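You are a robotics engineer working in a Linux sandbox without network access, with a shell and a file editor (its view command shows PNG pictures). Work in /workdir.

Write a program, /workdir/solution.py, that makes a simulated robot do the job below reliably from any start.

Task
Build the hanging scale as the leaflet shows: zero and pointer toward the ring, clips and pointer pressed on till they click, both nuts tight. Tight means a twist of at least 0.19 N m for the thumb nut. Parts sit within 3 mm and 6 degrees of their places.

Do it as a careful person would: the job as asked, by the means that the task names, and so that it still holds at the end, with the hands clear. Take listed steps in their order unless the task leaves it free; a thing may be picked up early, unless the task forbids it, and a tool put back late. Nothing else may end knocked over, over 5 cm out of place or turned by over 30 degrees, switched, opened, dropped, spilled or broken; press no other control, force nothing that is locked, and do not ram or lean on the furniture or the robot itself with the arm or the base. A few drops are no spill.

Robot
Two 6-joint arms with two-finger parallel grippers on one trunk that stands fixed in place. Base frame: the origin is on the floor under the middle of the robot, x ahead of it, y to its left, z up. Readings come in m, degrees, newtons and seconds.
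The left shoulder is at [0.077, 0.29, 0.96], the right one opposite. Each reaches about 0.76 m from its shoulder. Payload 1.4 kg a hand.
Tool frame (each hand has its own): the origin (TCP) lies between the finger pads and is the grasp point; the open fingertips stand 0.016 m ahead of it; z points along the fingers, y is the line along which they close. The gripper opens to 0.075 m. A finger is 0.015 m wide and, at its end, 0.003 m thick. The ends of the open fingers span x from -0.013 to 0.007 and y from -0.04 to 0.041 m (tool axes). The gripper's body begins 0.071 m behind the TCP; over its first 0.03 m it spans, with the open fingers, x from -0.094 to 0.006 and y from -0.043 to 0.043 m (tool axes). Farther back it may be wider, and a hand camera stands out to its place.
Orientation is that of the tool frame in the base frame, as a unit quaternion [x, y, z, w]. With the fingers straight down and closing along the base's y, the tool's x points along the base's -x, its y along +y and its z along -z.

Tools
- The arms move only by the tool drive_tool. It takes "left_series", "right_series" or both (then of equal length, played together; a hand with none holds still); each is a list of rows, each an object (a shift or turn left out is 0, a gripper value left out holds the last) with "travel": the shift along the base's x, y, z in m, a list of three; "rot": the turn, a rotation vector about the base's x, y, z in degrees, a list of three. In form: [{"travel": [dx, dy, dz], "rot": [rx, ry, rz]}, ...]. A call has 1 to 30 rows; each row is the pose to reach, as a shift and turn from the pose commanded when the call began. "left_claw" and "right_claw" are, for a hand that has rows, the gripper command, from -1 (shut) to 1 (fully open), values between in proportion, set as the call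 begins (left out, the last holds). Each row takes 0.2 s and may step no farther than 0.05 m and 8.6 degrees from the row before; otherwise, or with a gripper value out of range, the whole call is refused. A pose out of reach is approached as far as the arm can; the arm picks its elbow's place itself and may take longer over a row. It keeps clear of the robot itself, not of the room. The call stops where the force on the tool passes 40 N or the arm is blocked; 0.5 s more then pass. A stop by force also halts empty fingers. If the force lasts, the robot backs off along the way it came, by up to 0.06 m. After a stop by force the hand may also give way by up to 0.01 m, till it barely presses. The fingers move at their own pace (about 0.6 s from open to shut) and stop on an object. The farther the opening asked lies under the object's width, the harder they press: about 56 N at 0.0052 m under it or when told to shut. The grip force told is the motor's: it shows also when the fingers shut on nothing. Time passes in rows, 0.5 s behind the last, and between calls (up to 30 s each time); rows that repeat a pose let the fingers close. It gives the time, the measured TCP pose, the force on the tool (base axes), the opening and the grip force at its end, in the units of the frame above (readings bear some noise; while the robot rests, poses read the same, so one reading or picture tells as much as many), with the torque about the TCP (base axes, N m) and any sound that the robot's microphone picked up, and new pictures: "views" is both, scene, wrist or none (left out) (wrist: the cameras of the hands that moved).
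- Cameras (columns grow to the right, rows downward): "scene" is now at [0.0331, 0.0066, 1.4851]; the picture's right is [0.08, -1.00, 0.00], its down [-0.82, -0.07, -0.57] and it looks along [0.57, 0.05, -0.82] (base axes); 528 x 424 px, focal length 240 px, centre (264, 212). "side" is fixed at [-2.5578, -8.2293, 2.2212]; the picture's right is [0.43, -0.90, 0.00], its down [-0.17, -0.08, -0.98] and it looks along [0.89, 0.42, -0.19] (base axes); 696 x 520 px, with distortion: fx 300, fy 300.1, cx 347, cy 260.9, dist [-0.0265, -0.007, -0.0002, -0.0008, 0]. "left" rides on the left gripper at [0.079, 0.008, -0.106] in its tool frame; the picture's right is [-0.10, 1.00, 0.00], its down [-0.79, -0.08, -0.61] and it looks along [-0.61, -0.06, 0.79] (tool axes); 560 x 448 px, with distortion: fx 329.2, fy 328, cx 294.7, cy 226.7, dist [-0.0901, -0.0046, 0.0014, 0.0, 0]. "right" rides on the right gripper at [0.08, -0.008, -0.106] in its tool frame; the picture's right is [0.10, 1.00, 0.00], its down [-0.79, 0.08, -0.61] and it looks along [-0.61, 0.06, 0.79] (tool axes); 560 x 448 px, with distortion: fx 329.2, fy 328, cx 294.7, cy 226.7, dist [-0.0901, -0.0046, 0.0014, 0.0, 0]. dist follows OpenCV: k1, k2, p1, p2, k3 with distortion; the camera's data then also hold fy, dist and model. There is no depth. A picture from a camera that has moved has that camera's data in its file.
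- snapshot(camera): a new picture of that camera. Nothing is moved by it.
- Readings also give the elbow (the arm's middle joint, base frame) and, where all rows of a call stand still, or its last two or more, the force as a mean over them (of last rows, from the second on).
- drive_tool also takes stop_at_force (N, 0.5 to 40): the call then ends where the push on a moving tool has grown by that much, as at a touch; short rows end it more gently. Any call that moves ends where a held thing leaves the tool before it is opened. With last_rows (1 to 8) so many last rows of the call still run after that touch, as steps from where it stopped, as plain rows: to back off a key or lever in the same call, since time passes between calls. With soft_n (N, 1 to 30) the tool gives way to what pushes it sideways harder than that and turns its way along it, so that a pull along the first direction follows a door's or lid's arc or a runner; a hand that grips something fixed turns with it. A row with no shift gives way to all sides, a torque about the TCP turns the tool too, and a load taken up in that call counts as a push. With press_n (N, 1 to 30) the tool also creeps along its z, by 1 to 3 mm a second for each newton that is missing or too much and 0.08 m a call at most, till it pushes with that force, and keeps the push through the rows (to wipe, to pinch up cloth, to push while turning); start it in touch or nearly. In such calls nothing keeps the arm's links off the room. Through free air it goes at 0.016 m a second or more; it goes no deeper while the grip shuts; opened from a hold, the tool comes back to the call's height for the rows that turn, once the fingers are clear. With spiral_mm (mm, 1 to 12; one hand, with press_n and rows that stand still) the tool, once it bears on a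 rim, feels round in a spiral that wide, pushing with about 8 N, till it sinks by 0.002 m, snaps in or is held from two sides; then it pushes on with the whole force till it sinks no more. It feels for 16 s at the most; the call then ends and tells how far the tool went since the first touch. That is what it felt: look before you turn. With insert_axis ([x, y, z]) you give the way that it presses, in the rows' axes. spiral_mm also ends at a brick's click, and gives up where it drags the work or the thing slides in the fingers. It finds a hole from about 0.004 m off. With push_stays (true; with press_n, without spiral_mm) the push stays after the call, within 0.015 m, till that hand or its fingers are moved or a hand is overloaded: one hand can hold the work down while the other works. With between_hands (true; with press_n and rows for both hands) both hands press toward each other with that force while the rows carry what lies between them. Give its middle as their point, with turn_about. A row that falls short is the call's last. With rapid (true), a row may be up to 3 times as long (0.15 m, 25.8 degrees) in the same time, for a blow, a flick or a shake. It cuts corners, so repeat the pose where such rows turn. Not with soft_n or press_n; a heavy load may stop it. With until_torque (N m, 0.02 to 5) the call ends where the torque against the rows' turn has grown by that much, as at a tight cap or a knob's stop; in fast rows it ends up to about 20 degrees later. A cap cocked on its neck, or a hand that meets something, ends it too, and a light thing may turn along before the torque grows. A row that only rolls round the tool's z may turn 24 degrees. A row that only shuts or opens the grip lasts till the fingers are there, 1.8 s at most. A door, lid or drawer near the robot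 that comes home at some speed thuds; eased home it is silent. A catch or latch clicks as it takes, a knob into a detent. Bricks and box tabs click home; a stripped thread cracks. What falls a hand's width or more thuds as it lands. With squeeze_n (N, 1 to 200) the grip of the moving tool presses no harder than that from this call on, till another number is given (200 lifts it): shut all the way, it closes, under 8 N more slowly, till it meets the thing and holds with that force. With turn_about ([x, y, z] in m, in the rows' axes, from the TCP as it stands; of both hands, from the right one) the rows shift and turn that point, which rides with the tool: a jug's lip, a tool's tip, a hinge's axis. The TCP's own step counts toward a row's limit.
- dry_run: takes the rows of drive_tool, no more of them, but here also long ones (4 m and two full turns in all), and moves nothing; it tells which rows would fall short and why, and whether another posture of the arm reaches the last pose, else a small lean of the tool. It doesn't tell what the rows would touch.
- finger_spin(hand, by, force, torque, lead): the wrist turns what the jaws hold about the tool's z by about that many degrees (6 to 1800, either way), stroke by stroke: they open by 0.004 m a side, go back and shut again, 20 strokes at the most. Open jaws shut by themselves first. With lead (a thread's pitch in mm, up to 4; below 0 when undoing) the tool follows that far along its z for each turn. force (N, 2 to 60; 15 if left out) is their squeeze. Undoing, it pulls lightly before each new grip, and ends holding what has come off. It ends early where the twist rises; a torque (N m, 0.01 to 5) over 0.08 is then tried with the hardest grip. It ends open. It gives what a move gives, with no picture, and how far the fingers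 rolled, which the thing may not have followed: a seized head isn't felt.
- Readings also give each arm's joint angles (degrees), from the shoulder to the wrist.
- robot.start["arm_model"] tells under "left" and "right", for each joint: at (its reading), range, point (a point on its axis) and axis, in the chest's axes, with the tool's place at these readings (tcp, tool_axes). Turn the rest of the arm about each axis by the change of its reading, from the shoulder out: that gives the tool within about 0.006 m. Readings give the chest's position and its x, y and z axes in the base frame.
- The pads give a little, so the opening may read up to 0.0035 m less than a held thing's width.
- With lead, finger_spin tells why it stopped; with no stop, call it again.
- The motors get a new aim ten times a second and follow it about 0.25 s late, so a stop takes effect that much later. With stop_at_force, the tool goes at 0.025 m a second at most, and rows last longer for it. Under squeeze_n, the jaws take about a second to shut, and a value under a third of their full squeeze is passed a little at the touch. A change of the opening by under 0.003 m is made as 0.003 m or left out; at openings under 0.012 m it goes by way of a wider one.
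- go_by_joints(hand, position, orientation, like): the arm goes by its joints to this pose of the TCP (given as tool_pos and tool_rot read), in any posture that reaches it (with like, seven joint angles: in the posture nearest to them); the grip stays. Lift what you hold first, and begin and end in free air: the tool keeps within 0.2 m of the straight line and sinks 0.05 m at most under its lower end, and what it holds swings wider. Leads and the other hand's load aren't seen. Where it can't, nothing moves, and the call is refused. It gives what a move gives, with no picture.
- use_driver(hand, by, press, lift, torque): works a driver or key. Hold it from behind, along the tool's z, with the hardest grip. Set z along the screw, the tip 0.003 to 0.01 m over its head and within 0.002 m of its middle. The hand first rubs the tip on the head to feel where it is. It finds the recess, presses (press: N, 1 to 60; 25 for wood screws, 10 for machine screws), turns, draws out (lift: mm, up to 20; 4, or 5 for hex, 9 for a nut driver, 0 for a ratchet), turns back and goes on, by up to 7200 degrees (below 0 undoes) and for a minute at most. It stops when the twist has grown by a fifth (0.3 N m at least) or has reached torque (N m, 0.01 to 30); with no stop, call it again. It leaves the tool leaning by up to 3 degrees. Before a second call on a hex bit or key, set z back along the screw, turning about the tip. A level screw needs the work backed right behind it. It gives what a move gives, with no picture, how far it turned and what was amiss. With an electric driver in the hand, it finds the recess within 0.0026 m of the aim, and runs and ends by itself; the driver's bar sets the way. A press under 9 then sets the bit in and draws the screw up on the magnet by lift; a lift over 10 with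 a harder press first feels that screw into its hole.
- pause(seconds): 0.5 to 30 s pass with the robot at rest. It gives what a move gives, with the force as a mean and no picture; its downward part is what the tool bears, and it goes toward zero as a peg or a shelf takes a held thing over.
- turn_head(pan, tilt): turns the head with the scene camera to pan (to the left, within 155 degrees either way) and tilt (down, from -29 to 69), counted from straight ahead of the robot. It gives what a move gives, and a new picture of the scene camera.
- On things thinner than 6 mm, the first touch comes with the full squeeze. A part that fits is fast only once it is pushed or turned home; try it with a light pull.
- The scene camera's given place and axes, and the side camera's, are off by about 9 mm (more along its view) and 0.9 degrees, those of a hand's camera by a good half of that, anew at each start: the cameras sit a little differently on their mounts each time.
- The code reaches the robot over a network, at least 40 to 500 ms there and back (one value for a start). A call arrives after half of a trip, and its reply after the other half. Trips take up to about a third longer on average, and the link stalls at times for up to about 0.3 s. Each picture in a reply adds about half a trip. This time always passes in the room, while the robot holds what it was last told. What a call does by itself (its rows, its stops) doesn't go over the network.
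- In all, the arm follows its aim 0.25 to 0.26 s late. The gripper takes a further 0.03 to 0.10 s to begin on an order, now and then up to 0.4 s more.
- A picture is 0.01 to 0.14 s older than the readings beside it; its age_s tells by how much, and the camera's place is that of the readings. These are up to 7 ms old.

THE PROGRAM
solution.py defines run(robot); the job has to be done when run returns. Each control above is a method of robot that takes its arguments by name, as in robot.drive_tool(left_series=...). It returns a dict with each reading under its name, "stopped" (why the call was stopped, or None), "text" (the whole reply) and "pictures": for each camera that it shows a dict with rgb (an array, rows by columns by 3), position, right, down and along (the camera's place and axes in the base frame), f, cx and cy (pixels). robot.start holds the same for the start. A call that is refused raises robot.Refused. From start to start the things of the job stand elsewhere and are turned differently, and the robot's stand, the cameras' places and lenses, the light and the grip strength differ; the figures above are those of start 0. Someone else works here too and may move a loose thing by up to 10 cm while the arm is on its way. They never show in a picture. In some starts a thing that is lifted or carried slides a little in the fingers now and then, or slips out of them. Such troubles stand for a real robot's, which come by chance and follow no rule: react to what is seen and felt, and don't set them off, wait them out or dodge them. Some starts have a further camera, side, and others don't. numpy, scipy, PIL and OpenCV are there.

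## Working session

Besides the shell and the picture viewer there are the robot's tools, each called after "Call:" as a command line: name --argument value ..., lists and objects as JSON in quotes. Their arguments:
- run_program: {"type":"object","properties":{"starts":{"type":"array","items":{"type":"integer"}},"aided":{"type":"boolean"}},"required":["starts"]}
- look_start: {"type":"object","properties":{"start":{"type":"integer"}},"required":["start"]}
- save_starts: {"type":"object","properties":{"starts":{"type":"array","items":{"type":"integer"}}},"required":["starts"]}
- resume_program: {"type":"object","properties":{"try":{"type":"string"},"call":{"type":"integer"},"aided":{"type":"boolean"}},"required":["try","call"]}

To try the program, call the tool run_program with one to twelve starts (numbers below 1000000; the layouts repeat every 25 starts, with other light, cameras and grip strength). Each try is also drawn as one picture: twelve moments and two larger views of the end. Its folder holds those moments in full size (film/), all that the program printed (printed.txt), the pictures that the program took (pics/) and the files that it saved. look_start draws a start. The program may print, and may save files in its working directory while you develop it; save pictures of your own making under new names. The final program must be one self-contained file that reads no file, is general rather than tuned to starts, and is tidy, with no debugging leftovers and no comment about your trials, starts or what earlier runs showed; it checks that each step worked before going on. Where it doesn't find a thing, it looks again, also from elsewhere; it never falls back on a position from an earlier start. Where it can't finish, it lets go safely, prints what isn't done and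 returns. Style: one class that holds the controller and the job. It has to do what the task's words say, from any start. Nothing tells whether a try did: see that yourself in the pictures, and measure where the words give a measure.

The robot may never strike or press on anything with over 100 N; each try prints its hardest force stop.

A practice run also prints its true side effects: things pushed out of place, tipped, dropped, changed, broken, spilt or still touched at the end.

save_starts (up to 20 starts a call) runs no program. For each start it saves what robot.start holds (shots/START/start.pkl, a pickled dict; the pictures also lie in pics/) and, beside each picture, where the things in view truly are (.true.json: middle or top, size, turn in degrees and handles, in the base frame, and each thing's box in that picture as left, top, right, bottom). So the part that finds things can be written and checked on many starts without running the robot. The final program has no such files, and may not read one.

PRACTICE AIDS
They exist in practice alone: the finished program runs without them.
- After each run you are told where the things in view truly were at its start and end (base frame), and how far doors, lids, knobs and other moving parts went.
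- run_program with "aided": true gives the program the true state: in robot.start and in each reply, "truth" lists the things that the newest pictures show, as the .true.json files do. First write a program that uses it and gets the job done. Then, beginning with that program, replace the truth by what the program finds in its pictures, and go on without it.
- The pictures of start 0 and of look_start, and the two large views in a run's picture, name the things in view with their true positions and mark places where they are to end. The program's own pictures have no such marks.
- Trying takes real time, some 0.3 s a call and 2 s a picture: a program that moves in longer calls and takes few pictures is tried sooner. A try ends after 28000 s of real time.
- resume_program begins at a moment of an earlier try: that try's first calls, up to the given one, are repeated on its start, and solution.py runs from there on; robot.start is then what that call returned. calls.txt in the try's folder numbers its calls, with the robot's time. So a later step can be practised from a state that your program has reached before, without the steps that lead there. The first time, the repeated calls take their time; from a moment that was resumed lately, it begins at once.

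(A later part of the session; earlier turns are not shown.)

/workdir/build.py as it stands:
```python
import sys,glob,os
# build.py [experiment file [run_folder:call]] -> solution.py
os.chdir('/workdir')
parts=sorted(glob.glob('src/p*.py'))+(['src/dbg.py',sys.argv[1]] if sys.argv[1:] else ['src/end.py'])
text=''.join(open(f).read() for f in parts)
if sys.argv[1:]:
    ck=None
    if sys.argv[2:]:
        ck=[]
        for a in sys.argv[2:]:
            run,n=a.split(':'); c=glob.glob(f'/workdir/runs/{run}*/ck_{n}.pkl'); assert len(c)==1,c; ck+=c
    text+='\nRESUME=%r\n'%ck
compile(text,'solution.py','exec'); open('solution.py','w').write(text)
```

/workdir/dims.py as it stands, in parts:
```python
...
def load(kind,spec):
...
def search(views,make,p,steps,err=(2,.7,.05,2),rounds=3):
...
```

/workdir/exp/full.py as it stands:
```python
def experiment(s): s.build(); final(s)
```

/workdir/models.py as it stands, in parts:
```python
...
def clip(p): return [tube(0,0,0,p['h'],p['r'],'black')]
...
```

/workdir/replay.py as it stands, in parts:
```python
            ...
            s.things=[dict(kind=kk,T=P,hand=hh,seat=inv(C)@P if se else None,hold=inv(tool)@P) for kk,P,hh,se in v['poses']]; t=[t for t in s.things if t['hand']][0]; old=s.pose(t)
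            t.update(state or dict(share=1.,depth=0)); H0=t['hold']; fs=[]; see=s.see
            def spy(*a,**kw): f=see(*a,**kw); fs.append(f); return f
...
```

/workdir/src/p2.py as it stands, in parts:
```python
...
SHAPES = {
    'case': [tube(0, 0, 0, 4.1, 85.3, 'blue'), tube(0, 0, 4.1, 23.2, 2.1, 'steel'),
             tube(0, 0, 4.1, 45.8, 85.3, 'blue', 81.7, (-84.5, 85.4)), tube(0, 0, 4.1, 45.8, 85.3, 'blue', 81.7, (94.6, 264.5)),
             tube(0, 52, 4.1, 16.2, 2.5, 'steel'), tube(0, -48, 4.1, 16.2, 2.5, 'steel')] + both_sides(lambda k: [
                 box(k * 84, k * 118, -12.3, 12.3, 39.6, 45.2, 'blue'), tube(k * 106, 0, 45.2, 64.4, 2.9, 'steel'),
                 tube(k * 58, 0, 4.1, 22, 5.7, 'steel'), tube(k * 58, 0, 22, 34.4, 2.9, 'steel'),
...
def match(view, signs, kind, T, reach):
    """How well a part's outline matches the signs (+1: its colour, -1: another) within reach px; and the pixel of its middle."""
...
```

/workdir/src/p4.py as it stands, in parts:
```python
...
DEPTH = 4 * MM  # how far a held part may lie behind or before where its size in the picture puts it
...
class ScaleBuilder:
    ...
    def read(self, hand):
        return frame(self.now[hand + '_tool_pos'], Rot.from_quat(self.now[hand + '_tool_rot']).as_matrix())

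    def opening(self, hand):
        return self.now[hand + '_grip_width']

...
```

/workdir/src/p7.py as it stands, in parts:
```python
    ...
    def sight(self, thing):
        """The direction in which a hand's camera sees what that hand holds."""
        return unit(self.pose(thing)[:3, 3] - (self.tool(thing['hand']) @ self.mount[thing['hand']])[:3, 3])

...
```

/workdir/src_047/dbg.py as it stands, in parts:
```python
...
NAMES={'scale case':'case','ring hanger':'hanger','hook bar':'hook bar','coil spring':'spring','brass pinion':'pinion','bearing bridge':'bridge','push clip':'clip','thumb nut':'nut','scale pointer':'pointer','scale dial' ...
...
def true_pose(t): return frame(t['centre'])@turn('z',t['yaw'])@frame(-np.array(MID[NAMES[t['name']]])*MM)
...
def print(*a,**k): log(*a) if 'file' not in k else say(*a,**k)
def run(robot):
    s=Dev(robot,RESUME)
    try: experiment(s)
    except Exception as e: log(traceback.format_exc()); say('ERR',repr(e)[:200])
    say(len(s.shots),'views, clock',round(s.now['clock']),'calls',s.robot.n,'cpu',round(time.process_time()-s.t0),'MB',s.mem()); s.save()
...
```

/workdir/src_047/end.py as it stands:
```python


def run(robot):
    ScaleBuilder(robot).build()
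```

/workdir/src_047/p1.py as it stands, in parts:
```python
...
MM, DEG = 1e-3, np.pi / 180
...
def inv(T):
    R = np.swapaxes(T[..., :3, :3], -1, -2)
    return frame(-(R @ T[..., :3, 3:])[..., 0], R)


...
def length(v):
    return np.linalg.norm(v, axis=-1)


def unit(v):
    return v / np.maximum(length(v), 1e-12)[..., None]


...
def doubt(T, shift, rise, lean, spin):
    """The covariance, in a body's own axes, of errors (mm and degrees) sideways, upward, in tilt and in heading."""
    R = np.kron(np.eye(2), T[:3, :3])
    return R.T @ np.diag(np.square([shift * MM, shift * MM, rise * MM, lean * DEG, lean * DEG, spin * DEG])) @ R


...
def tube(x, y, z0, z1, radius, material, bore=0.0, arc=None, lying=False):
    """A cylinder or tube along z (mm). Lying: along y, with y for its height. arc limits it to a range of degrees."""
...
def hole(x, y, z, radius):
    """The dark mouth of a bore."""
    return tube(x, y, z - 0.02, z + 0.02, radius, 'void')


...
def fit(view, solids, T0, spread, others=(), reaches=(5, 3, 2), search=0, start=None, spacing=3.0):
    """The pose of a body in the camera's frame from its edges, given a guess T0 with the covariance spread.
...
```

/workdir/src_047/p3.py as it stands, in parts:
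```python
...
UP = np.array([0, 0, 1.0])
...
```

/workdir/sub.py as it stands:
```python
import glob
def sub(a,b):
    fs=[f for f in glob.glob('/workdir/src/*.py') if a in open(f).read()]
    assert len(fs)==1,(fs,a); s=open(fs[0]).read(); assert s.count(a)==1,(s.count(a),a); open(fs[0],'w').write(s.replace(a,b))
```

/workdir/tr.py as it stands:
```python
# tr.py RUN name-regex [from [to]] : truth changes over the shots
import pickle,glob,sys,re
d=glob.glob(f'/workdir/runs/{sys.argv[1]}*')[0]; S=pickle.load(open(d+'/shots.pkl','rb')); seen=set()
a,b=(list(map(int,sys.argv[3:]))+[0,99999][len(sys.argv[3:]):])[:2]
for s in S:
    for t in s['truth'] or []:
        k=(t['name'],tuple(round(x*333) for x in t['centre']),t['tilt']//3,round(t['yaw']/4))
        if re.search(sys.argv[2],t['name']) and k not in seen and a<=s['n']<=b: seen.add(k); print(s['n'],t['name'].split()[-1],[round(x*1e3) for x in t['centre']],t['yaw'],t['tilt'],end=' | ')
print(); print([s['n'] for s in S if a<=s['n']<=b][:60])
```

```bash
cd /workdir && python replay.py 047_start108 "pinion" -v | cut -c1-150; python replay.py 047_start110 "^nut" -v | cut -c1-150 | sed -n 1,20p
```

```text
      328 take [1.  0.5 2.  0.1 0.1 0.  nan nan nan nan nan nan] -1
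      330 insert [ 0.   0.3  2.   0.1  0.   0.  -0.6  0.2  0.1 -0.5 -0.3  0.4] 0
      333 insert [ 0.   0.3  2.   0.1  0.   0.  -0.9 -0.2 -0.2 -0.5  0.4 -0.2] 0
      336 insert [ 1.   0.4  2.   0.2  0.4  0.  -0.9 -0.1  0.9 -1.  -0.9  0.9] 0
      340 insert [ 1.   0.5  2.   0.4  0.3  0.  -0.6 -0.6  1.2 -0.7 -1.1  1.3] 5
      344 insert [ 1.   0.5  2.   0.4  0.1  0.  -0.3  0.3  0.7 -0.5  0.3  0.7] 5
      346 insert [ 1.   0.5  2.   0.4  0.   0.  -0.1  0.3  0.7 -0.5  0.2  0.3] 5
      348 insert [ 1.   0.5  2.   0.4  0.   0.  -0.8 -0.5  0.9 -1.3 -0.4  0.4] 5
      350 insert [ 1.   0.5  2.   0.4  0.1  0.  -0.5 -0.3  1.3 -1.  -0.2  1.3] 5
      353 insert [ 1.   0.4  2.   0.4  0.1  0.  -0.7  0.1  1.   0.2 -0.3  0.6] 4
      357 insert [ 1.   0.5  2.   0.4  0.1  0.  -1.8 -0.2  2.  -1.1 -0.5 -0.7] 5
      361 insert [ 1.   0.4  2.   0.4  0.   0.  -0.4 -0.3  0.8  0.4 -0.4 -1.5] 5
      363 insert [ 1.   0.5  2.   0.4  0.1  0.  -0.2 -0.2  0.9  0.6 -0.  -1.5] 5
      365 insert [ 1.   0.4  2.   0.5  0.3  0.1 -0.8 -0.1  1.1 -0.3 -0.1 -1.2] 2
108 pinion 328 14 fail 2 share 0.31/0.46 depth 0.5 jump 0.4mm 0deg new [-0.6 -0.2  0.9] old [-0.5 -0.3  0.4]
      672 take [1.  0.7 2.  0.1 1.7 0.1 nan nan nan nan nan nan] -1
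      674 put [1.  0.7 2.  1.6 0.4 0.2 nan nan nan nan nan nan] -1
110 nut 672 2 fail 0 share 0.66/0.68 depth 1.6 jump 0.4mm 0deg new [nan nan nan] old [nan nan nan]
      693 take [ 1.   0.5  2.  -1.2  0.9  0.   nan  nan  nan  nan  nan  nan] -1
      695 gauge [ 1.   0.6  7.  -1.2  9.9  0.   6.4 -0.7  2.2 -3.7 -1.9 -0.4] 1
      699 gauge [ 1.   0.6  1.  -1.2  0.   0.   6.  -1.3  1.1 -4.  -1.7 -0.8] 1
      702 gauge [ 1.   0.6  1.  -1.2  0.   0.   6.  -1.4  1.1 -4.1 -1.6 -1.2] 1
      704 gauge [ 1.   0.5  2.  -1.2  0.   0.   7.8 -0.8  0.8 -1.9 -1.2 -1.1] 1
      708 insert [ 1.   0.6  1.  -1.3  0.2  0.   6.  -0.9  0.6 -3.  -1.3 -0.9] 0
      711 insert [ 1.   0.6  1.  -1.3  0.1  0.   6.1 -0.7  0.6 -2.9 -0.9 -1.1] 0
      714 insert [ 1.   0.7  1.  -1.3  0.2  0.   6.3 -0.9  1.1 -2.7 -1.  -1. ] 0
      716 insert [ 1.   0.7  1.  -1.3  0.1  0.   7.1 -0.9  1.1 -1.7 -0.9 -0.7] 0
      720 insert [ 1.   0.7  2.  -1.4  0.6  0.   6.6  0.3  0.9 -2.4 -0.4 -1.1] 0
      722 insert [ 1.   0.7  1.  -1.4  0.   0.   6.9  0.3  1.2 -1.9 -0.4 -0.9] 0
      725 insert [ 1.   0.6  2.  -1.4  0.1  0.   6.3 -0.5  1.1 -3.  -1.5 -1. ] 0
      727 insert [ 1.   0.7  1.  -1.4  0.1  0.   7.4  0.4  1.3 -1.8 -0.2 -0.2] 0
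      731 insert [ 1.   0.7  1.  -1.4  0.1  0.   6.5  0.2  0.9 -2.9 -0.8 -1.3] 0
110 nut 693 14 fail 0 share 0.51/0.64 depth -1.4 jump 9.9mm 0deg new [ 6.4 -0.7  1.1] old [-2.9 -1.  -1. ]
      859 take [ 1.   0.8  2.  -1.2  0.9  0.   nan  nan  nan  nan  nan  nan] -1
      862 gauge [ 1.   0.7  1.  -1.2  0.2  0.  -2.  -0.9  1.5 -2.9 -1.8  1. ] 1
```

```bash
cd /workdir && python ed.py 047_start108 4 330 328:pinion 330:pinion 344:pinion 631:nut && cp v/a.png v/b.png && python ed.py 047_start110 4 330 693:nut 695:nut 1037:nut 331:pinion && python - <<'E'
import cv2,numpy as np
a=cv2.imread('/workdir/v/b.png');b=cv2.imread('/workdir/v/a.png');cv2.imwrite('/workdir/v/a.png',np.vstack([a,b]))
E
```

```text
(no output)
```

View /workdir/v/a.png

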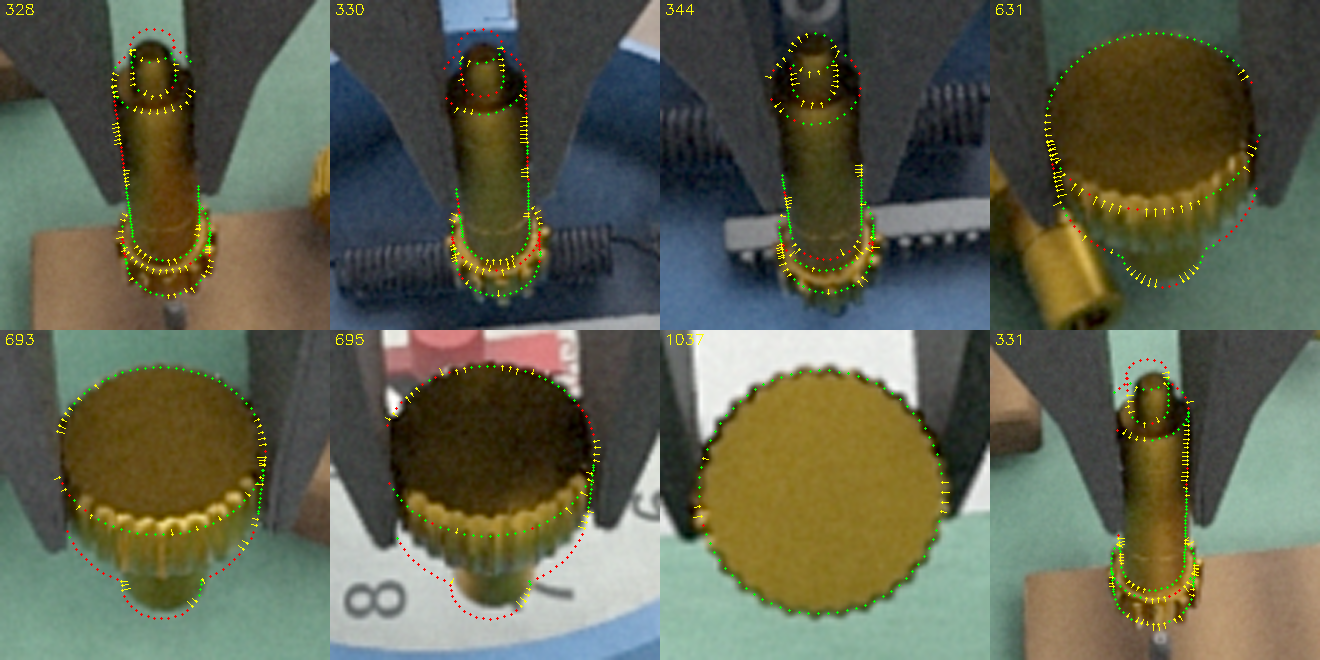

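```bash
cd /workdir && cat dims.py; cat tv.py; grep -n "^def tube" -A28 src/p1.py; python - <<'E'
import json,glob
f=sorted(glob.glob('/workdir/shots/*/pics/*scene*.true.json'))[0]
d=json.load(open(f)); d=d if isinstance(d,list) else d.get('things',d)
for t in d:
    if t['name'] in('thumb nut','brass pinion'): print({k:t[k] for k in t if k!='box'})
E
```

```text
# dims.py: coordinate search of a part's dimensions on stored shots
exec(open('/workdir/ov.py').read().split("if __name__")[0])
def load(kind,spec):
    out=[]
    for run,ns in spec:
        for n in ns:
            v=shot(run,n); Ci=inv(v['camera']); ff=[f for f in v['fits'] if f[0]==kind]; T=ff[0][1]
            me=min([i for i,p in enumerate(v['poses']) if p[0]==kind],key=lambda i:length(v['poses'][i][1][:3,3]-T[:3,3]))
            cf=[f for f in v['fits'] if f[0]=='case']; C0=[P for k,P,_,_ in v['poses'] if k=='case'][0]; D=cf[-1][1]@inv(C0) if cf else np.eye(4)
            v['others']=[(v['fingers'],inv(v['mount']))]+[(SHAPES[k],Ci@(D@P if k=='case' or se else P)) for i,(k,P,h,se) in enumerate(v['poses']) if i!=me]
            v['T']=T; out.append(v)
    return out
def search(views,make,p,steps,err=(2,.7,.05,2),rounds=3):
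    def score(ps):
        tot=np.zeros(len(ps))
        for v in views:
            for j,q in enumerate(ps):
                S=make(*q); f=fit(v,S,inv(v['camera'])@v['T'],doubt(v['T'],*err),v['others'],(4,3,2),spacing=2.)
                e=edges(v,S,f['T'],v['others'],2.); _,o,g=find_edges(v,e,f['T'],3); tot[j]+=np.mean(np.where(g>.025,np.exp(-o**2/.72),0))
        return tot/len(views)
    p=np.array(p,float); steps=np.array(steps,float)
    for r in range(rounds):
        for i in range(len(p)):
            if steps[i]:
                ps=[p+np.eye(len(p))[i]*steps[i]*k for k in(-2,-1,0,1,2)]; sc=score(ps); p=ps[sc.argmax()]
        print(p,round(sc.max(),3)); steps*=.6
    return p
# tv.py cols size half RUN:n[:kind] ... : held part drawn at its TRUE pose (camera from the case fit); upright only
import sys
exec(open('/workdir/ov.py').read().split("if __name__")[0])
cols,size,half=map(int,sys.argv[1:4]); ims=[]
for a in sys.argv[4:]:
    run,n=a.split(':')[:2]; v=shot(run,int(n)); s=blank(); s.mount={v['hand']:v['mount']}
    k,T0=[(k,T) for k,T,h,se in v['poses'] if h][0]
    C=[f for f in v['fits'] if f[0]=='case'][-1][1]
    tr=[t for t in v['truth'] if t['name'] in NAMES]; c=[true_pose(t) for t in tr if NAMES[t['name']]=='case'][0]
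    t=min([t for t in tr if NAMES[t['name']]==k],key=lambda t:length(np.array(t['centre'])-T0[:3,3])); T=C@inv(c)@true_pose(t)
    print(a,t['size'],t['tilt'],'in tool',mmdeg(untwist(inv(v['camera']@inv(v['mount']))@T))[:3], 'kept',mmdeg(untwist(inv(v['camera']@inv(v['mount']))@T0))[:3])
    ims.append(draw(s,v,[(k,T)],size=size,centre=project(v,carry(inv(v['mount']),TIP)),half=half,gamma=2.0))
sheet(ims,cols)
99:def tube(x, y, z0, z1, radius, material, bore=0.0, arc=None, lying=False):
100-    """A cylinder or tube along z (mm). Lying: along y, with y for its height. arc limits it to a range of degrees."""
101-    R = np.array([[1., 0, 0], [0, 0, 1], [0, -1, 0]]) if lying else np.eye(3)
102-    centre = np.array((x, (z0 + z1) / 2, y) if lying else (x, y, (z0 + z1) / 2)) * MM
103-    half, radius, bore = abs(z1 - z0) / 2 * MM, radius * MM, bore * MM
104-    a = np.radians(np.linspace(*(arc or (0, 360)), 33 if radius > 0.02 else 13))
105-    rims = np.array([np.c_[r * np.cos(a), r * np.sin(a), 0 * a + z] for r in (radius, bore) for z in (-half, half)])
106-    rims = rims @ R.T + centre
107-    blocks = [rims[:, i:i + 2].reshape(-1, 3) for i in range(len(a) - 1)] if bore else [rims[:2].reshape(-1, 3)]
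108-    return dict(R=R, centre=centre, half=half, radius=radius, bore=bore, material=MATERIALS.index(material),
109-                arc=None if arc is None else np.radians(arc), reach=np.hypot(half, radius), blocks=blocks)
110-
111-
112-def hole(x, y, z, radius):
113-    """The dark mouth of a bore."""
114-    return tube(x, y, z - 0.02, z + 0.02, radius, 'void')
115-
116-
117-def moved(solids, T):
118-    out = []
119-    for s in solids:
120-        s = dict(s, centre=carry(T, s['centre']), blocks=[carry(T, b) for b in s['blocks']])
121-        if 'planes' in s:
122-            s.update(planes=s['planes'] @ inv(T), lines=[carry(T, ends) for ends in s['lines']])
123-        else:
124-            s.update(R=T[:3, :3] @ s['R'])
125-        out.append(s)
126-    return out
127-
{'name': 'brass pinion', 'centre': [0.47, 0.295, 0.778], 'size': [0.015, 0.015, 0.06], 'yaw': -90.0, 'tilt': 0, 'foot_top_z': [0.748, 0.808]}
{'name': 'thumb nut', 'centre': [0.372, 0.186, 0.753], 'size': [0.026, 0.026, 0.033], 'yaw': 129.0, 'tilt': 90, 'foot_top_z': [0.74, 0.766]}
{'name': 'thumb nut', 'centre': [0.392, 0.029, 0.753], 'size': [0.026, 0.026, 0.033], 'yaw': 124.0, 'tilt': 90, 'foot_top_z': [0.74, 0.766]}
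```

```bash
cd /workdir && cat zoom.py; python zoom.py 4 330 nut 047_start108:611 047_start108:878 047_start110:672 047_start110:1017 047_start111:108 047_start112:110 047_start108:915 047_start111:1339
```

```text
# zoom.py cols size kind RUN:n ... : best fit of that kind, zoomed in
import sys
exec(open('/workdir/ov.py').read().split("if __name__")[0])
cols,size,kind=int(sys.argv[1]),int(sys.argv[2]),sys.argv[3]; ims=[]
for a in sys.argv[4:]:
    run,n=a.split(':'); v=shot(run,int(n)); s=blank(); s.mount={v['hand']:v['mount']}
    T=max((f for f in v['fits'] if f[0]==kind),key=lambda f:f[2])[1]; ims.append(draw(s,v,[(kind,T)],size=size,gamma=1.8)); cv2.putText(ims[-1],a[-7:],(4,14),0,.5,(0,255,255))
sheet(ims,cols)
```

View /workdir/v/a.png

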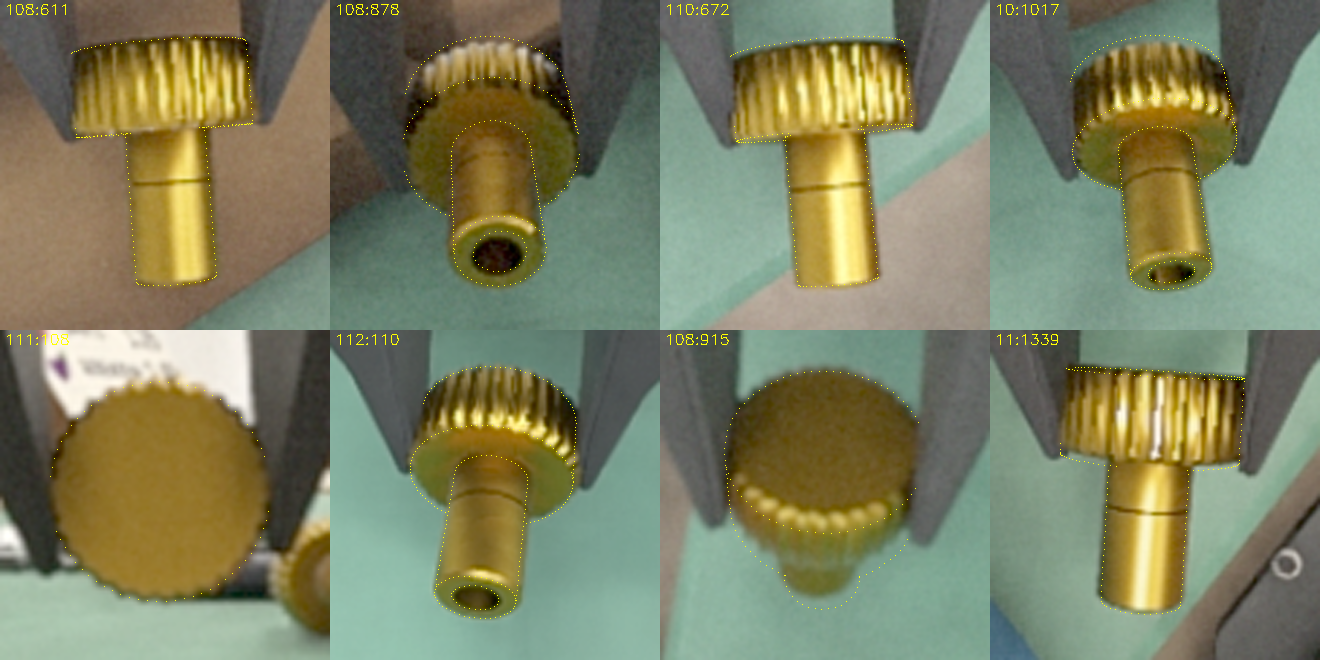

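```bash
cd /workdir && cat > t5.py <<'E'
import sys
exec(open('/workdir/dims.py').read())
np.set_printoptions(precision=2,suppress=True)
if sys.argv[1]=='pinion':
    V=load('pinion',[('047_start108',[328,330,344]),('047_start110',[331]),('047_start111',[447,466,485]),('047_start112',[364,443]),('047_start113',[334,354]),('047_start114',[437,457])])
    def make(rg,zg,z0,rs,zs,rt,zt,ru): return [tube(0,0,z0,zg,rg,'brass'),tube(0,0,0,zs,rs,'brass'),tube(0,0,zs,zt,rt,'brass'),tube(0,0,zt,60,ru,'brass')]
    search(V,make,[7.3,9.5,.5,5.6,52.5,2.7,58.5,1.8],[.25,.5,.25,.15,.5,.15,.5,.3],err=(2,3,.05,2))
    search(V,lambda:SHAPES['pinion'],[],[],err=(2,3,.05,2),rounds=0)
else:
    V=load('nut',[('047_start108',[611,631,717,878,915,1056]),('047_start110',[672,693,695,859,1017,1037]),('047_start111',[108,1023,1339,1356]),('047_start112',[110])])
    def make(rs,z0,z1,z2,rh): return [tube(0,0,z0,z1,rs,'brass'),tube(0,0,z1,z2,rh,'brass'),hole(0,0,z0,3.3)]
    search(V,make,[5.6,.5,21.6,32.6,12.5],[.12,.4,.4,.3,.1],err=(2,3,.05,2))
E
(time python t5.py pinion) 2>&1 | tail -8 & (time python t5.py nut) 2>&1 | tail -8; wait
```

```text
[ 5.84  0.5  21.6  32.6  12.5 ] 0.575
[ 5.84  0.5  21.6  32.6  12.5 ] 0.575
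[ 5.84  0.5  21.6  32.6  12.5 ] 0.575

real	0m40.579s
user	0m30.636s
sys	0m0.326s
[ 7.8   8.5   0.25  5.75 53.    2.7  58.5   1.8 ] 0.409
[ 8.1   8.5   0.25  5.66 52.4   2.61 58.5   1.8 ] 0.425
[ 8.28  8.32  0.07  5.66 52.22  2.5  58.5   2.02] 0.44

real	0m51.482s
user	0m40.419s
sys	0m0.373s
```

```bash
cd /workdir && cat > t6.py <<'E'
import sys
exec(open('/workdir/dims.py').read())
np.set_printoptions(precision=2,suppress=True)
k=sys.argv[1]; V=[]
for d in sorted(glob.glob('/workdir/runs/047*')):
    S=pickle.load(open(d+'/shots.pkl','rb')); run=d.split('/')[-1]; last=-99
    for m in S:
        held=[(kk,T) for kk,T,h,se in m['poses'] if h and h==m['hand']]
        if not held or held[0][0]!=k or m['tag'] not in('insert','gauge') or m['n']<last+7: continue
        tr=[x for x in m['truth'] if x['name'] in NAMES]; cf=[f for f in m['fits'] if f[0]=='case']; c=[true_pose(x) for x in tr if NAMES[x['name']]=='case']; p=[x for x in tr if NAMES[x['name']]==k]
        if not(cf and c and p): continue
        x=min(p,key=lambda x:length(np.array(x['centre'])-held[0][1][:3,3]))
        if x['tilt']>1: continue
        v=load(k,[(run,[m['n']])])[0]; v['T']=cf[-1][1]@inv(c[0])@true_pose(x); last=m['n']; v['id']=(run[-3:],m['n']); V.append(v)
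M={'nut':{'old':SHAPES['nut'],
 'a':[tube(0,0,.5,21.6,5.7,'brass'),tube(0,0,21.6,32.6,12.5,'brass')],
 'b':[tube(0,0,.8,22,5.7,'brass'),tube(0,0,22,32.3,12.5,'brass')],
 'c':[tube(0,0,.8,22.5,5.6,'brass'),tube(0,0,22.5,32,12.4,'brass')],
 'd':[tube(0,0,.6,21.8,5.7,'brass'),tube(0,0,21.8,32.2,12.5,'brass'),tube(0,0,32.2,33,11.7,'brass')]},
 'pinion':{'old':SHAPES['pinion'],
 'a':[tube(0,0,0,10,7.5,'brass'),tube(0,0,10,52.5,5.7,'brass'),tube(0,0,52.5,58.3,2.6,'brass')],
 'b':[tube(0,0,0,8.5,7.8,'brass'),tube(0,0,8.5,52.3,5.7,'brass'),tube(0,0,52.3,58.3,2.6,'brass')],
 'c':[tube(0,0,0,8.5,7.5,'brass'),tube(0,0,8.5,52.3,5.6,'brass'),tube(0,0,52.3,57.5,2.6,'brass')],
 'd':[tube(0,0,0,8.5,7.5,'brass'),tube(0,0,8.5,52.3,5.6,'brass'),tube(0,0,52.3,58.5,2.6,'brass'),tube(0,0,58.5,60,1.7,'brass')]}}[k]
sl=np.array([np.degrees(np.arccos(-unit(v['T'][:3,3]-v['camera'][:3,3])[2])) for v in V]); print(len(V),np.histogram(sl,[0,10,20,25,40])[0])
for name,S in M.items():
    R=[]
    for v in V:
        ray=unit(v['T'][:3,3]-v['camera'][:3,3]); side=unit(np.cross(ray,UP)); B=np.array([ray,side,np.cross(side,ray)])
        f=fit(v,S,inv(v['camera'])@v['T'],doubt(v['T'],2,1.5,.05,2),v['others'],(4,3,2),8)
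        f=fit(v,S,f['T'],doubt(v['T'],2,1.5,.05,2),v['others'],(4,3,2),8)
        R.append([f['share'],*(B@((v['camera']@f['T'])[:3,3]-v['T'][:3,3])*1e3)])
    R=np.array(R)
    for m in(sl<20,sl>=20):
        if m.any(): print(name,'mean',R[m].mean(0),'sd',R[m].std(0),'min share %.2f'%R[m,0].min())
E
python t6.py nut > o1.txt 2>&1 & python t6.py pinion > o2.txt 2>&1; wait; cat o1.txt o2.txt
```

```text
58 [ 6 10  0 42]
old mean [0.79 0.2  0.33 0.78] sd [0.15 1.05 1.16 0.72] min share 0.61
old mean [ 0.54  1.06 -0.2  -0.77] sd [0.1  1.27 0.48 1.54] min share 0.39
a mean [ 0.8  -0.86  0.3   0.82] sd [0.14 0.86 1.15 0.76] min share 0.62
a mean [ 0.65  1.23 -0.26 -0.37] sd [0.08 0.58 0.45 1.16] min share 0.51
b mean [ 0.8  -0.93  0.28  0.93] sd [0.14 0.92 1.16 0.75] min share 0.63
b mean [ 0.64  0.46 -0.26 -0.39] sd [0.08 0.59 0.44 1.14] min share 0.54
c mean [ 0.78 -1.42  0.25  0.94] sd [0.17 0.89 1.16 0.74] min share 0.52
c mean [ 0.6  -0.35 -0.23 -0.37] sd [0.07 0.64 0.41 1.14] min share 0.44
d mean [ 0.79 -1.16  0.26  0.99] sd [0.15 0.78 1.14 0.76] min share 0.53
d mean [ 0.68  0.36 -0.29 -0.27] sd [0.07 0.64 0.46 1.12] min share 0.51
19 [0 6 6 7]
old mean [ 0.51 -0.26 -0.02  0.63] sd [0.05 0.46 0.62 0.26] min share 0.45
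old mean [ 0.45  0.3  -0.06 -0.53] sd [0.05 0.61 0.36 0.74] min share 0.36
a mean [ 0.53 -0.04  0.04  0.69] sd [0.03 0.73 0.62 0.21] min share 0.49
a mean [ 0.48 -0.12  0.03 -0.28] sd [0.05 0.66 0.17 0.67] min share 0.38
b mean [0.59 0.2  0.02 1.08] sd [0.05 0.51 0.63 0.3 ] min share 0.52
b mean [ 0.53  0.3  -0.03  0.23] sd [0.06 1.02 0.22 0.57] min share 0.43
c mean [0.55 0.03 0.01 0.89] sd [0.04 0.46 0.72 0.21] min share 0.49
c mean [ 0.49 -0.06 -0.01  0.13] sd [0.07 0.65 0.2  0.59] min share 0.36
d mean [0.55 0.32 0.09 0.9 ] sd [0.05 0.81 0.66 0.24] min share 0.49
d mean [ 0.5   0.75 -0.   -0.11] sd [0.07 0.92 0.21 0.54] min share 0.40
```

```bash
cd /workdir && python - <<'E'
from sub import sub
sub("""[tube(0, 0, 0, 10, 7.5, 'brass'), tube(0, 0, 10, 52.8, 5.7, 'brass'), tube(0, 0, 52.8, 60, 2.8, 'brass')]""",
    """[tube(0, 0, 0, 8.5, 7.7, 'brass'), tube(0, 0, 8.5, 52.3, 5.7, 'brass'), tube(0, 0, 52.3, 58.5, 2.6, 'brass')]""")
sub("""[tube(0, 0, 0, 21, 5.7, 'brass'), tube(0, 0, 21, 33, 12.7, 'brass'), hole(0, 0, 0, 3.3)]""",
    """[tube(0, 0, 0.6, 21.8, 5.7, 'brass'), tube(0, 0, 21.8, 32.2, 12.55, 'brass'), tube(0, 0, 32.2, 33, 11.7, 'brass'),
            hole(0, 0, 0, 3.3)]""")
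sub("""        depth = np.clip(thing['depth'] + (height - T[2, 3]) / min(sight[2], -0.2), -DEPTH, DEPTH)
""","""        limit = DEPTH * (2.5 if thing['felt'] else 1)
        depth = np.clip(thing['depth'] + (height - T[2, 3]) / min(sight[2], -0.2), -limit, limit)
""")
sub("""        if found['share'] > 0.35:
            thing.update(hold""","""        there = found['share'] > (0.28 if kind == 'pinion' else 0.35)
        if there:
            thing.update(hold""")
sub("""        return found['share'] > 0.35 and self.opening(hand) > 0.7 * MM
""","""        return there and self.opening(hand) > 0.7 * MM
""")
E
sed -i "s/t.update(state or dict(share=1.,depth=0))/t.update(state or dict(share=1.,depth=0),felt=False)/" replay.py
python build.py exp/full.py >/dev/null; python replay.py 047 "pinion|nut" > o1.txt & python replay.py 047 "bar|hanger|spring|bridge" > o2.txt & python replay.py 047 "dial|pointer|cover|case" > o3.txt; wait; grep -v "nan nan nan" o1.txt | cut -c1-125; grep "nan nan" o1.txt | cut -c1-70
```

```text
107 pinion 351 14 fail 0 share 0.48/0.53 depth -2.4 jump 0.7mm 0deg new [-8.2 -0.5  0.5] old [-8.6 -0.8 -2. ]
108 pinion 328 14 fail 0 share 0.36/0.47 depth 0.3 jump 0.4mm 0deg new [-0.7 -0.3  0.8] old [-0.5 -0.3  0.4]
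108 nut 631 14 fail 0 share 0.59/0.64 depth -0.5 jump 0.2mm 0deg new [-2.4  0.3  0.5] old [-2.3  0.2 -0.5]
108 nut 717 13 fail 0 share 0.66/0.74 depth 0.5 jump 0.2mm 0deg new [-1.4 -0.3  1.4] old [-0.9 -0.6  1.2]
108 nut 915 14 fail 0 share 0.51/0.64 depth -1.4 jump 0.4mm 0deg new [-1.4 -0.4 -2.4] old [-2.3 -0.5 -3.4]
108 nut 1056 12 fail 0 share 0.76/0.79 depth -1.5 jump 0.1mm 0deg new [-0.6  1.4 -0.5] old [-0.9  1.2 -0.8]
110 pinion 331 14 fail 0 share 0.47/0.52 depth 0.6 jump 0.2mm 0deg new [-3.  -0.   0.6] old [-4.7  0.2 -1.4]
110 nut 693 14 fail 0 share 0.53/0.61 depth -0.7 jump 0.3mm 0deg new [-2.9 -0.8  0.1] old [-2.9 -1.  -1. ]
110 nut 859 10 fail 0 share 0.65/0.72 depth -0.1 jump 0.1mm 0deg new [-2.  -1.   1.9] old [-1.  -1.   0.9]
110 nut 1037 12 fail 0 share 0.88/0.94 depth -1.4 jump 0.3mm 0deg new [0.6 1.3 1.4] old [-0.6  1.3  1.1]
111 pinion 387 10 fail 1 share 0.28/0.36 depth -0.7 jump 1.6mm 1deg new [-17.8  -1.   14.7] old [-18.9   0.    0.8]
111 pinion 485 5 fail 0 share 0.43/0.43 depth 0.3 jump 0.3mm 0deg new [-2.  -0.3  0.7] old [-2.3 -0.6  0.2]
111 nut 1023 12 fail 0 share 0.60/0.64 depth -1.0 jump 0.7mm 0deg new [-3.4  0.4  0.5] old [-1.6  0.4  0.2]
111 nut 1356 13 fail 0 share 0.72/0.83 depth -0.8 jump 0.2mm 0deg new [-0.8 -0.4 -1.1] old [-1.  -0.1 -1.7]
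112 pinion 337 4 fail 0 share 0.43/0.57 depth -0.2 jump 0.2mm 0deg new [-5.7  0.3  0.6] old [-5.5  0.5  1.3]
112 pinion 364 14 fail 0 share 0.43/0.51 depth -0.3 jump 0.1mm 0deg new [-0.2 -0.3 -0. ] old [-1.1 -0.4 -1.1]
112 pinion 443 6 fail 0 share 0.40/0.51 depth -0.6 jump 1.0mm 0deg new [-0.6 -0.1  0. ] old [-0.8 -0.2 -0. ]
113 pinion 354 10 fail 0 share 0.48/0.53 depth 0.2 jump 0.2mm 0deg new [-0.1 -0.2  0.8] old [ 0.2 -0.9  0.7]
113 nut 878 14 fail 0 share 0.93/1.00 depth -3.9 jump 0.2mm 0deg new [-4.8  0.5  1.1] old [-16.7   0.7   0.5]
114 pinion 457 7 fail 0 share 0.52/0.56 depth 0.2 jump 0.5mm 0deg new [-0.4  0.   0.2] old [-0.6 -0.2 -0.4]
108 nut 611 2 fail 0 share 0.74/0.74 depth 1.1 jump 0.0mm 0deg new [na
108 nut 878 2 fail 0 share 0.61/0.62 depth -0.2 jump 0.3mm 0deg new [n
108 nut 898 2 fail 0 share 0.84/0.89 depth -0.1 jump 0.1mm 0deg new [n
110 nut 672 2 fail 0 share 0.79/0.80 depth -0.2 jump 0.3mm 0deg new [n
110 nut 1017 2 fail 0 share 0.68/0.72 depth -0.8 jump 0.1mm 0deg new [
111 nut 108 2 fail 0 share 0.85/0.90 depth -3.9 jump 0.2mm 0deg new [n
111 pinion 447 2 fail 0 share 0.48/0.54 depth -0.9 jump 0.9mm 1deg new
111 pinion 466 2 fail 0 share 0.68/0.70 depth -0.9 jump 0.2mm 0deg new
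111 nut 1339 2 fail 0 share 0.75/0.82 depth -1.4 jump 0.4mm 0deg new [
112 nut 110 2 fail 0 share 0.64/0.69 depth -1.0 jump 0.4mm 0deg new [n
113 pinion 334 2 fail 0 share 0.54/0.56 depth 0.4 jump 0.2mm 0deg new 
114 pinion 437 2 fail 0 share 0.55/0.58 depth 0.4 jump 0.3mm 0deg new 
```

```bash
cd /workdir && cat o2.txt o3.txt | awk '{ if ($0 ~ /fail [1-9]/ || $0 ~ /jump ([2-9]|[0-9][0-9])\./ || $0 ~ /mm ([3-9]|[0-9][0-9])deg/ || $0 ~ /share 0.[0-4]/ || $0 ~ /depth -?[34]/) print }' | cut -c1-130; cat o2.txt o3.txt | wc -l; python - <<'E'
import re,numpy as np,collections
D=collections.defaultdict(list)
for f in('o2.txt','o3.txt'):
    for l in open('/workdir/'+f):
        m=re.match(r'\d+ (\D+) \d+ .*new \[(.*?)\] old \[(.*?)\]',l)
        if m and 'nan' not in m[2]: D[m[1]].append(list(map(float,m[2].split()+m[3].split())))
np.set_printoptions(precision=1,suppress=True)
for k,v in D.items(): print(k,len(v),np.mean(v,0),np.std(v,0))
E
python replay.py 047_start111 pinion -v | head -12 | cut -c1-120
```

```text
109 hanger 248 9 fail 0 share 0.63/0.67 depth -3.0 jump 1.6mm 4deg new [-1.5  0.4  0.9] old [-0.9  0.4  1. ]
109 spring 313 1 fail 1 share 0.45/0.45 depth 0.0 jump 0.0mm 0deg new [nan nan nan] old [nan nan nan]
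109 spring 333 11 fail 3 share 0.40/0.46 depth 1.5 jump 1.2mm 1deg new [0.4 0.  1.4] old [-0.3  0.   1. ]
109 spring 566 4 fail 1 share 0.38/0.40 depth -1.1 jump 0.1mm 0deg new [-0.1  0.4  0.8] old [0.6 0.5 0.9]
109 spring 607 6 fail 2 share 0.39/0.42 depth -3.0 jump 0.2mm 17deg new [-1.2 -0.3  0.8] old [-1.4 -0.3  0.8]
111 hook bar 212 2 fail 0 share 0.60/0.63 depth 3.2 jump 1.5mm 0deg new [nan nan nan] old [nan nan nan]
113 bridge 401 2 fail 0 share 0.99/0.99 depth 3.3 jump 0.2mm 0deg new [nan nan nan] old [nan nan nan]
108 dial 461 2 fail 0 share 0.83/0.84 depth -3.0 jump 0.0mm 0deg new [nan nan nan] old [nan nan nan]
108 cover 575 6 fail 0 share 0.68/0.72 depth 0.0 jump 2.3mm 1deg new [-1.7  1.4 -0.9] old [ 1.7  0.1 -0.9]
109 case 113 2 fail 0 share 0.56/0.57 depth 3.6 jump 0.3mm 0deg new [nan nan nan] old [nan nan nan]
111 case 163 2 fail 0 share 0.65/0.66 depth 0.5 jump 3.6mm 3deg new [nan nan nan] old [nan nan nan]
112 case 140 2 fail 0 share 0.56/0.58 depth 3.3 jump 0.5mm 0deg new [nan nan nan] old [nan nan nan]
113 cover 768 14 fail 0 share 0.67/0.69 depth 0.0 jump 4.8mm 3deg new [ 0.4 -0.  -0.3] old [ 0.2 -0.6 -0.1]
114 case 139 2 fail 0 share 0.69/0.71 depth -4.0 jump 0.4mm 0deg new [nan nan nan] old [nan nan nan]
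114 dial 638 2 fail 0 share 0.84/0.86 depth 4.0 jump 0.2mm 0deg new [nan nan nan] old [nan nan nan]
100
hook bar 8 [-0.   0.3  0.9 -0.1  0.4  1. ] [1.  0.4 0.4 0.8 0.5 0.3]
hanger 8 [ 0.1 -0.1  0.   0.2 -0.1 -0.1] [0.9 0.5 0.4 0.6 0.4 0.5]
spring 19 [0.  0.  0.1 0.1 0.1 0. ] [0.5 0.3 0.6 0.5 0.3 0.5]
bridge 6 [ 1.1  0.1 -0.2  0.9  0.1 -0.1] [1.2 0.4 0.5 1.3 0.3 0.6]
dial 6 [-0.1 -0.2 -1.  -0.  -0.2 -0.9] [1.2 0.6 1.2 0.8 0.5 1.2]
pointer 5 [-0.6  0.  -0.3 -0.5  0.  -0.4] [1.5 0.3 0.4 0.8 0.4 0.4]
cover 5 [-0.5  0.4 -1.6 -0.   0.  -1.6] [0.9 0.5 1.1 1.  0.3 1.1]
      387 take [ 1.   0.5  2.  -0.1  0.2  0.   nan  nan  nan  nan  nan  nan] -1
      389 insert [  0.    0.3   2.   -0.1   0.    0.  -18.2  -0.4  13.7 -20.5  -1.1   9.6] 17
      392 insert [  1.    0.4   2.   -0.1   1.6   1.3 -18.3  -1.1  14.2 -21.3   0.5   2.5] 1
      395 insert [  1.    0.4   2.   -0.7   0.9   0.1 -17.9  -1.   14.5 -18.4  -0.8   4.2] 13
      398 insert [  1.    0.4   2.   -0.7   0.1   0.  -17.8  -0.4  14.5 -18.8   0.8   0.7] 13
      401 insert [  1.    0.3   2.   -0.7   0.1   0.  -17.6  -1.1  14.8 -19.    0.9  -1. ] 13
      404 insert [  1.    0.3   2.   -0.7   0.1   0.  -12.6  -2.2  17.5 -15.4  -1.2   0.9] 26
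      408 insert [  1.    0.3   2.   -0.7   0.1   0.   -9.7  -1.3  19.2 -15.4  -0.4  -2.7] 27
      412 insert [  1.    0.4   2.   -0.7   0.2   0.  -22.3   0.9  15.5 -27.5   1.8  -6.3] 39
      415 put [ 1.   0.4  2.  -0.7  1.6  0.   nan  nan  nan  nan  nan  nan] -1
111 pinion 387 10 fail 1 share 0.28/0.36 depth -0.7 jump 1.6mm 1deg new [-17.8  -1.   14.7] old [-18.9   0.    0.8]
      447 take [ 1.   0.5  2.  -0.2  0.8  0.8  nan  nan  nan  nan  nan  nan] -1Traceback (most recent call last):
  File "/workdir/replay.py", line 29, in <module>
    if V: print('     ',m['n'],m['tag'],np.array(R[-1]),tt)
          ~~~~~^^^^^^^^^^^^^^^^^^^^^^^^^^^^^^^^^^^^^^^^^^^^
  File "<string>", line 2163, in print
  File "<string>", line 2095, in log
  File "<string>", line 2163, in print
BrokenPipeError: [Errno 32] Broken pipe
Exception ignored on flushing sys.stdout:
BrokenPipeError: [Errno 32] Broken pipe
```

```bash
cd /workdir && python lg.py 047_start111 376 390 -v | cut -c1-170 | head -30; python tr.py 047_start111 "pinion" 376 392 | cut -c1-150; python ov.py 047_start111 4 330 380:pinion:70 383:pinion:70 387:pinion:70 389:pinion:70 >/dev/null
```

```text
== 047_start111

378 pinion [470, 145, 778] -90.0 0 | 387 pinion [469, 144, 785] -97.0 2 | 389 pinion [388, 11, 823] -143.0 17 | 392 pinion [381, 4, 825] -144.0 1 | 
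[378, 380, 387, 389, 392]
```

View /workdir/v/a.png

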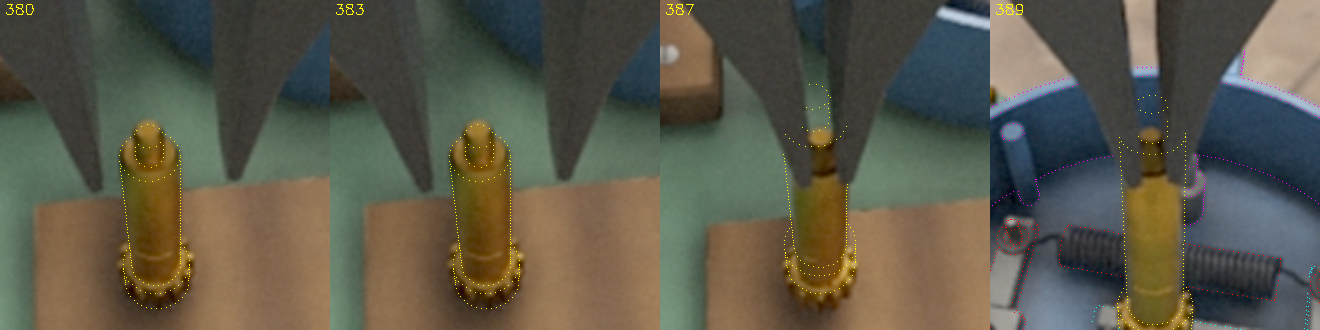

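```bash
cd /workdir && python - <<'E'
import pickle,glob,numpy as np
for d in sorted(glob.glob('/workdir/runs/047*'))+sorted(glob.glob('/workdir/runs/039*')):
    try: S=pickle.load(open(d+'/shots.pkl','rb'))
    except Exception as e: continue
    for i,m in enumerate(S):
        if any(k=='pinion' and h for k,T,h,se in m['poses']):
            t=[x for x in m['truth'] if x['name']=='brass pinion']; b=[x for x in m['truth'] if 'board' in x['name']]
            print(d[-12:],m['n'],m['hand'],'open %.1f'%(m['opening']*1e3),[ (x['foot_top_z'],x['tilt']) for x in t],[ (x['foot_top_z'],x['tilt']) for x in b]); break
E
grep -n -B12 -A4 "see #387" runs/047_start111/log.txt | cut -c1-170 | head -30; sed -n 375,388p runs/047_start111/calls.txt | cut -c1-150
```

```text
047_start107 351 left open 10.7 [([0.778, 0.838], 0)] []
047_start108 328 left open 10.8 [([0.778, 0.838], 0)] []
047_start110 331 left open 10.7 [([0.779, 0.839], 1)] []
047_start111 387 left open 4.6 [([0.755, 0.815], 2)] []
047_start112 337 left open 10.8 [([0.775, 0.835], 0)] []
047_start113 334 left open 10.7 [([0.778, 0.838], 0)] []
047_start114 437 left open 10.5 [([0.776, 0.836], 0)] []
039_start101 496 left open 10.8 [([0.779, 0.84], 1)] []
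039_start104 528 left open 10.8 [([0.777, 0.837], 0)] []
039_start105 402 left open 10.9 [([0.777, 0.838], 0)] []
039_start106 467 left open 10.5 [([0.777, 0.837], 0)] []
392-CHECKPOINT insert ('spring', 1) 375 t=582
393-> draw_back [call 375]
394-> fit_part pinion 0 [call 375]
395-> route pinion [call 375]
396-<route 0.0 left 24 tilt 0 from [469.2 147.5 749. ] h-0.0 t0.0 to None cpu 0.0
397-> route pinion [call 375]
398-<route 0.0 left 24 tilt 0 from [469.2 147.5 749. ] h-0.0 t0.0 to None cpu 0.0
399-> take pinion [call 375]
400-  see #378 l pinion 0.7 85 [ 0.3  1.6 -0.  -0.1  0.  -0. ]
401-  see #380 l pinion 0.7 99 [ 0.3 -0.7 -0.  -0.1  0.  -0. ]
402-  lower left 0.0 Fz 1.7
403-  grip w 10.8
404:  see #387 l pinion 0.41 41 [ 0.   0.1 -0.1 -0.   0.   0. ]
405:  see #387 l pinion 0.47 56 [ 0.7  3.  -1.1 -0.  -0.   0. ]
406-< take True
407-> insert pinion [call 387]
408-  see #389 l pinion 0.18 28 [-0.1  0.3 -0.1 -0.  -0.   0. ]
409-  see #389 l pinion 0.34 57 [ 1.9  3.6 -0.6  0.  -0.  -0. ]
375 581.7 s snapshot
376 588.0 s drive_tool
377 593.6 s drive_tool
378 593.6 s snapshot
379 594.5 s drive_tool
380 594.6 s snapshot
381 595.5 s drive_tool
382 596.2 s drive_tool
383 597.8 s drive_tool
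384 599.0 s drive_tool
385 600.0 s drive_tool
386 600.8 s drive_tool
387 600.9 s snapshot
388 604.1 s drive_tool
```

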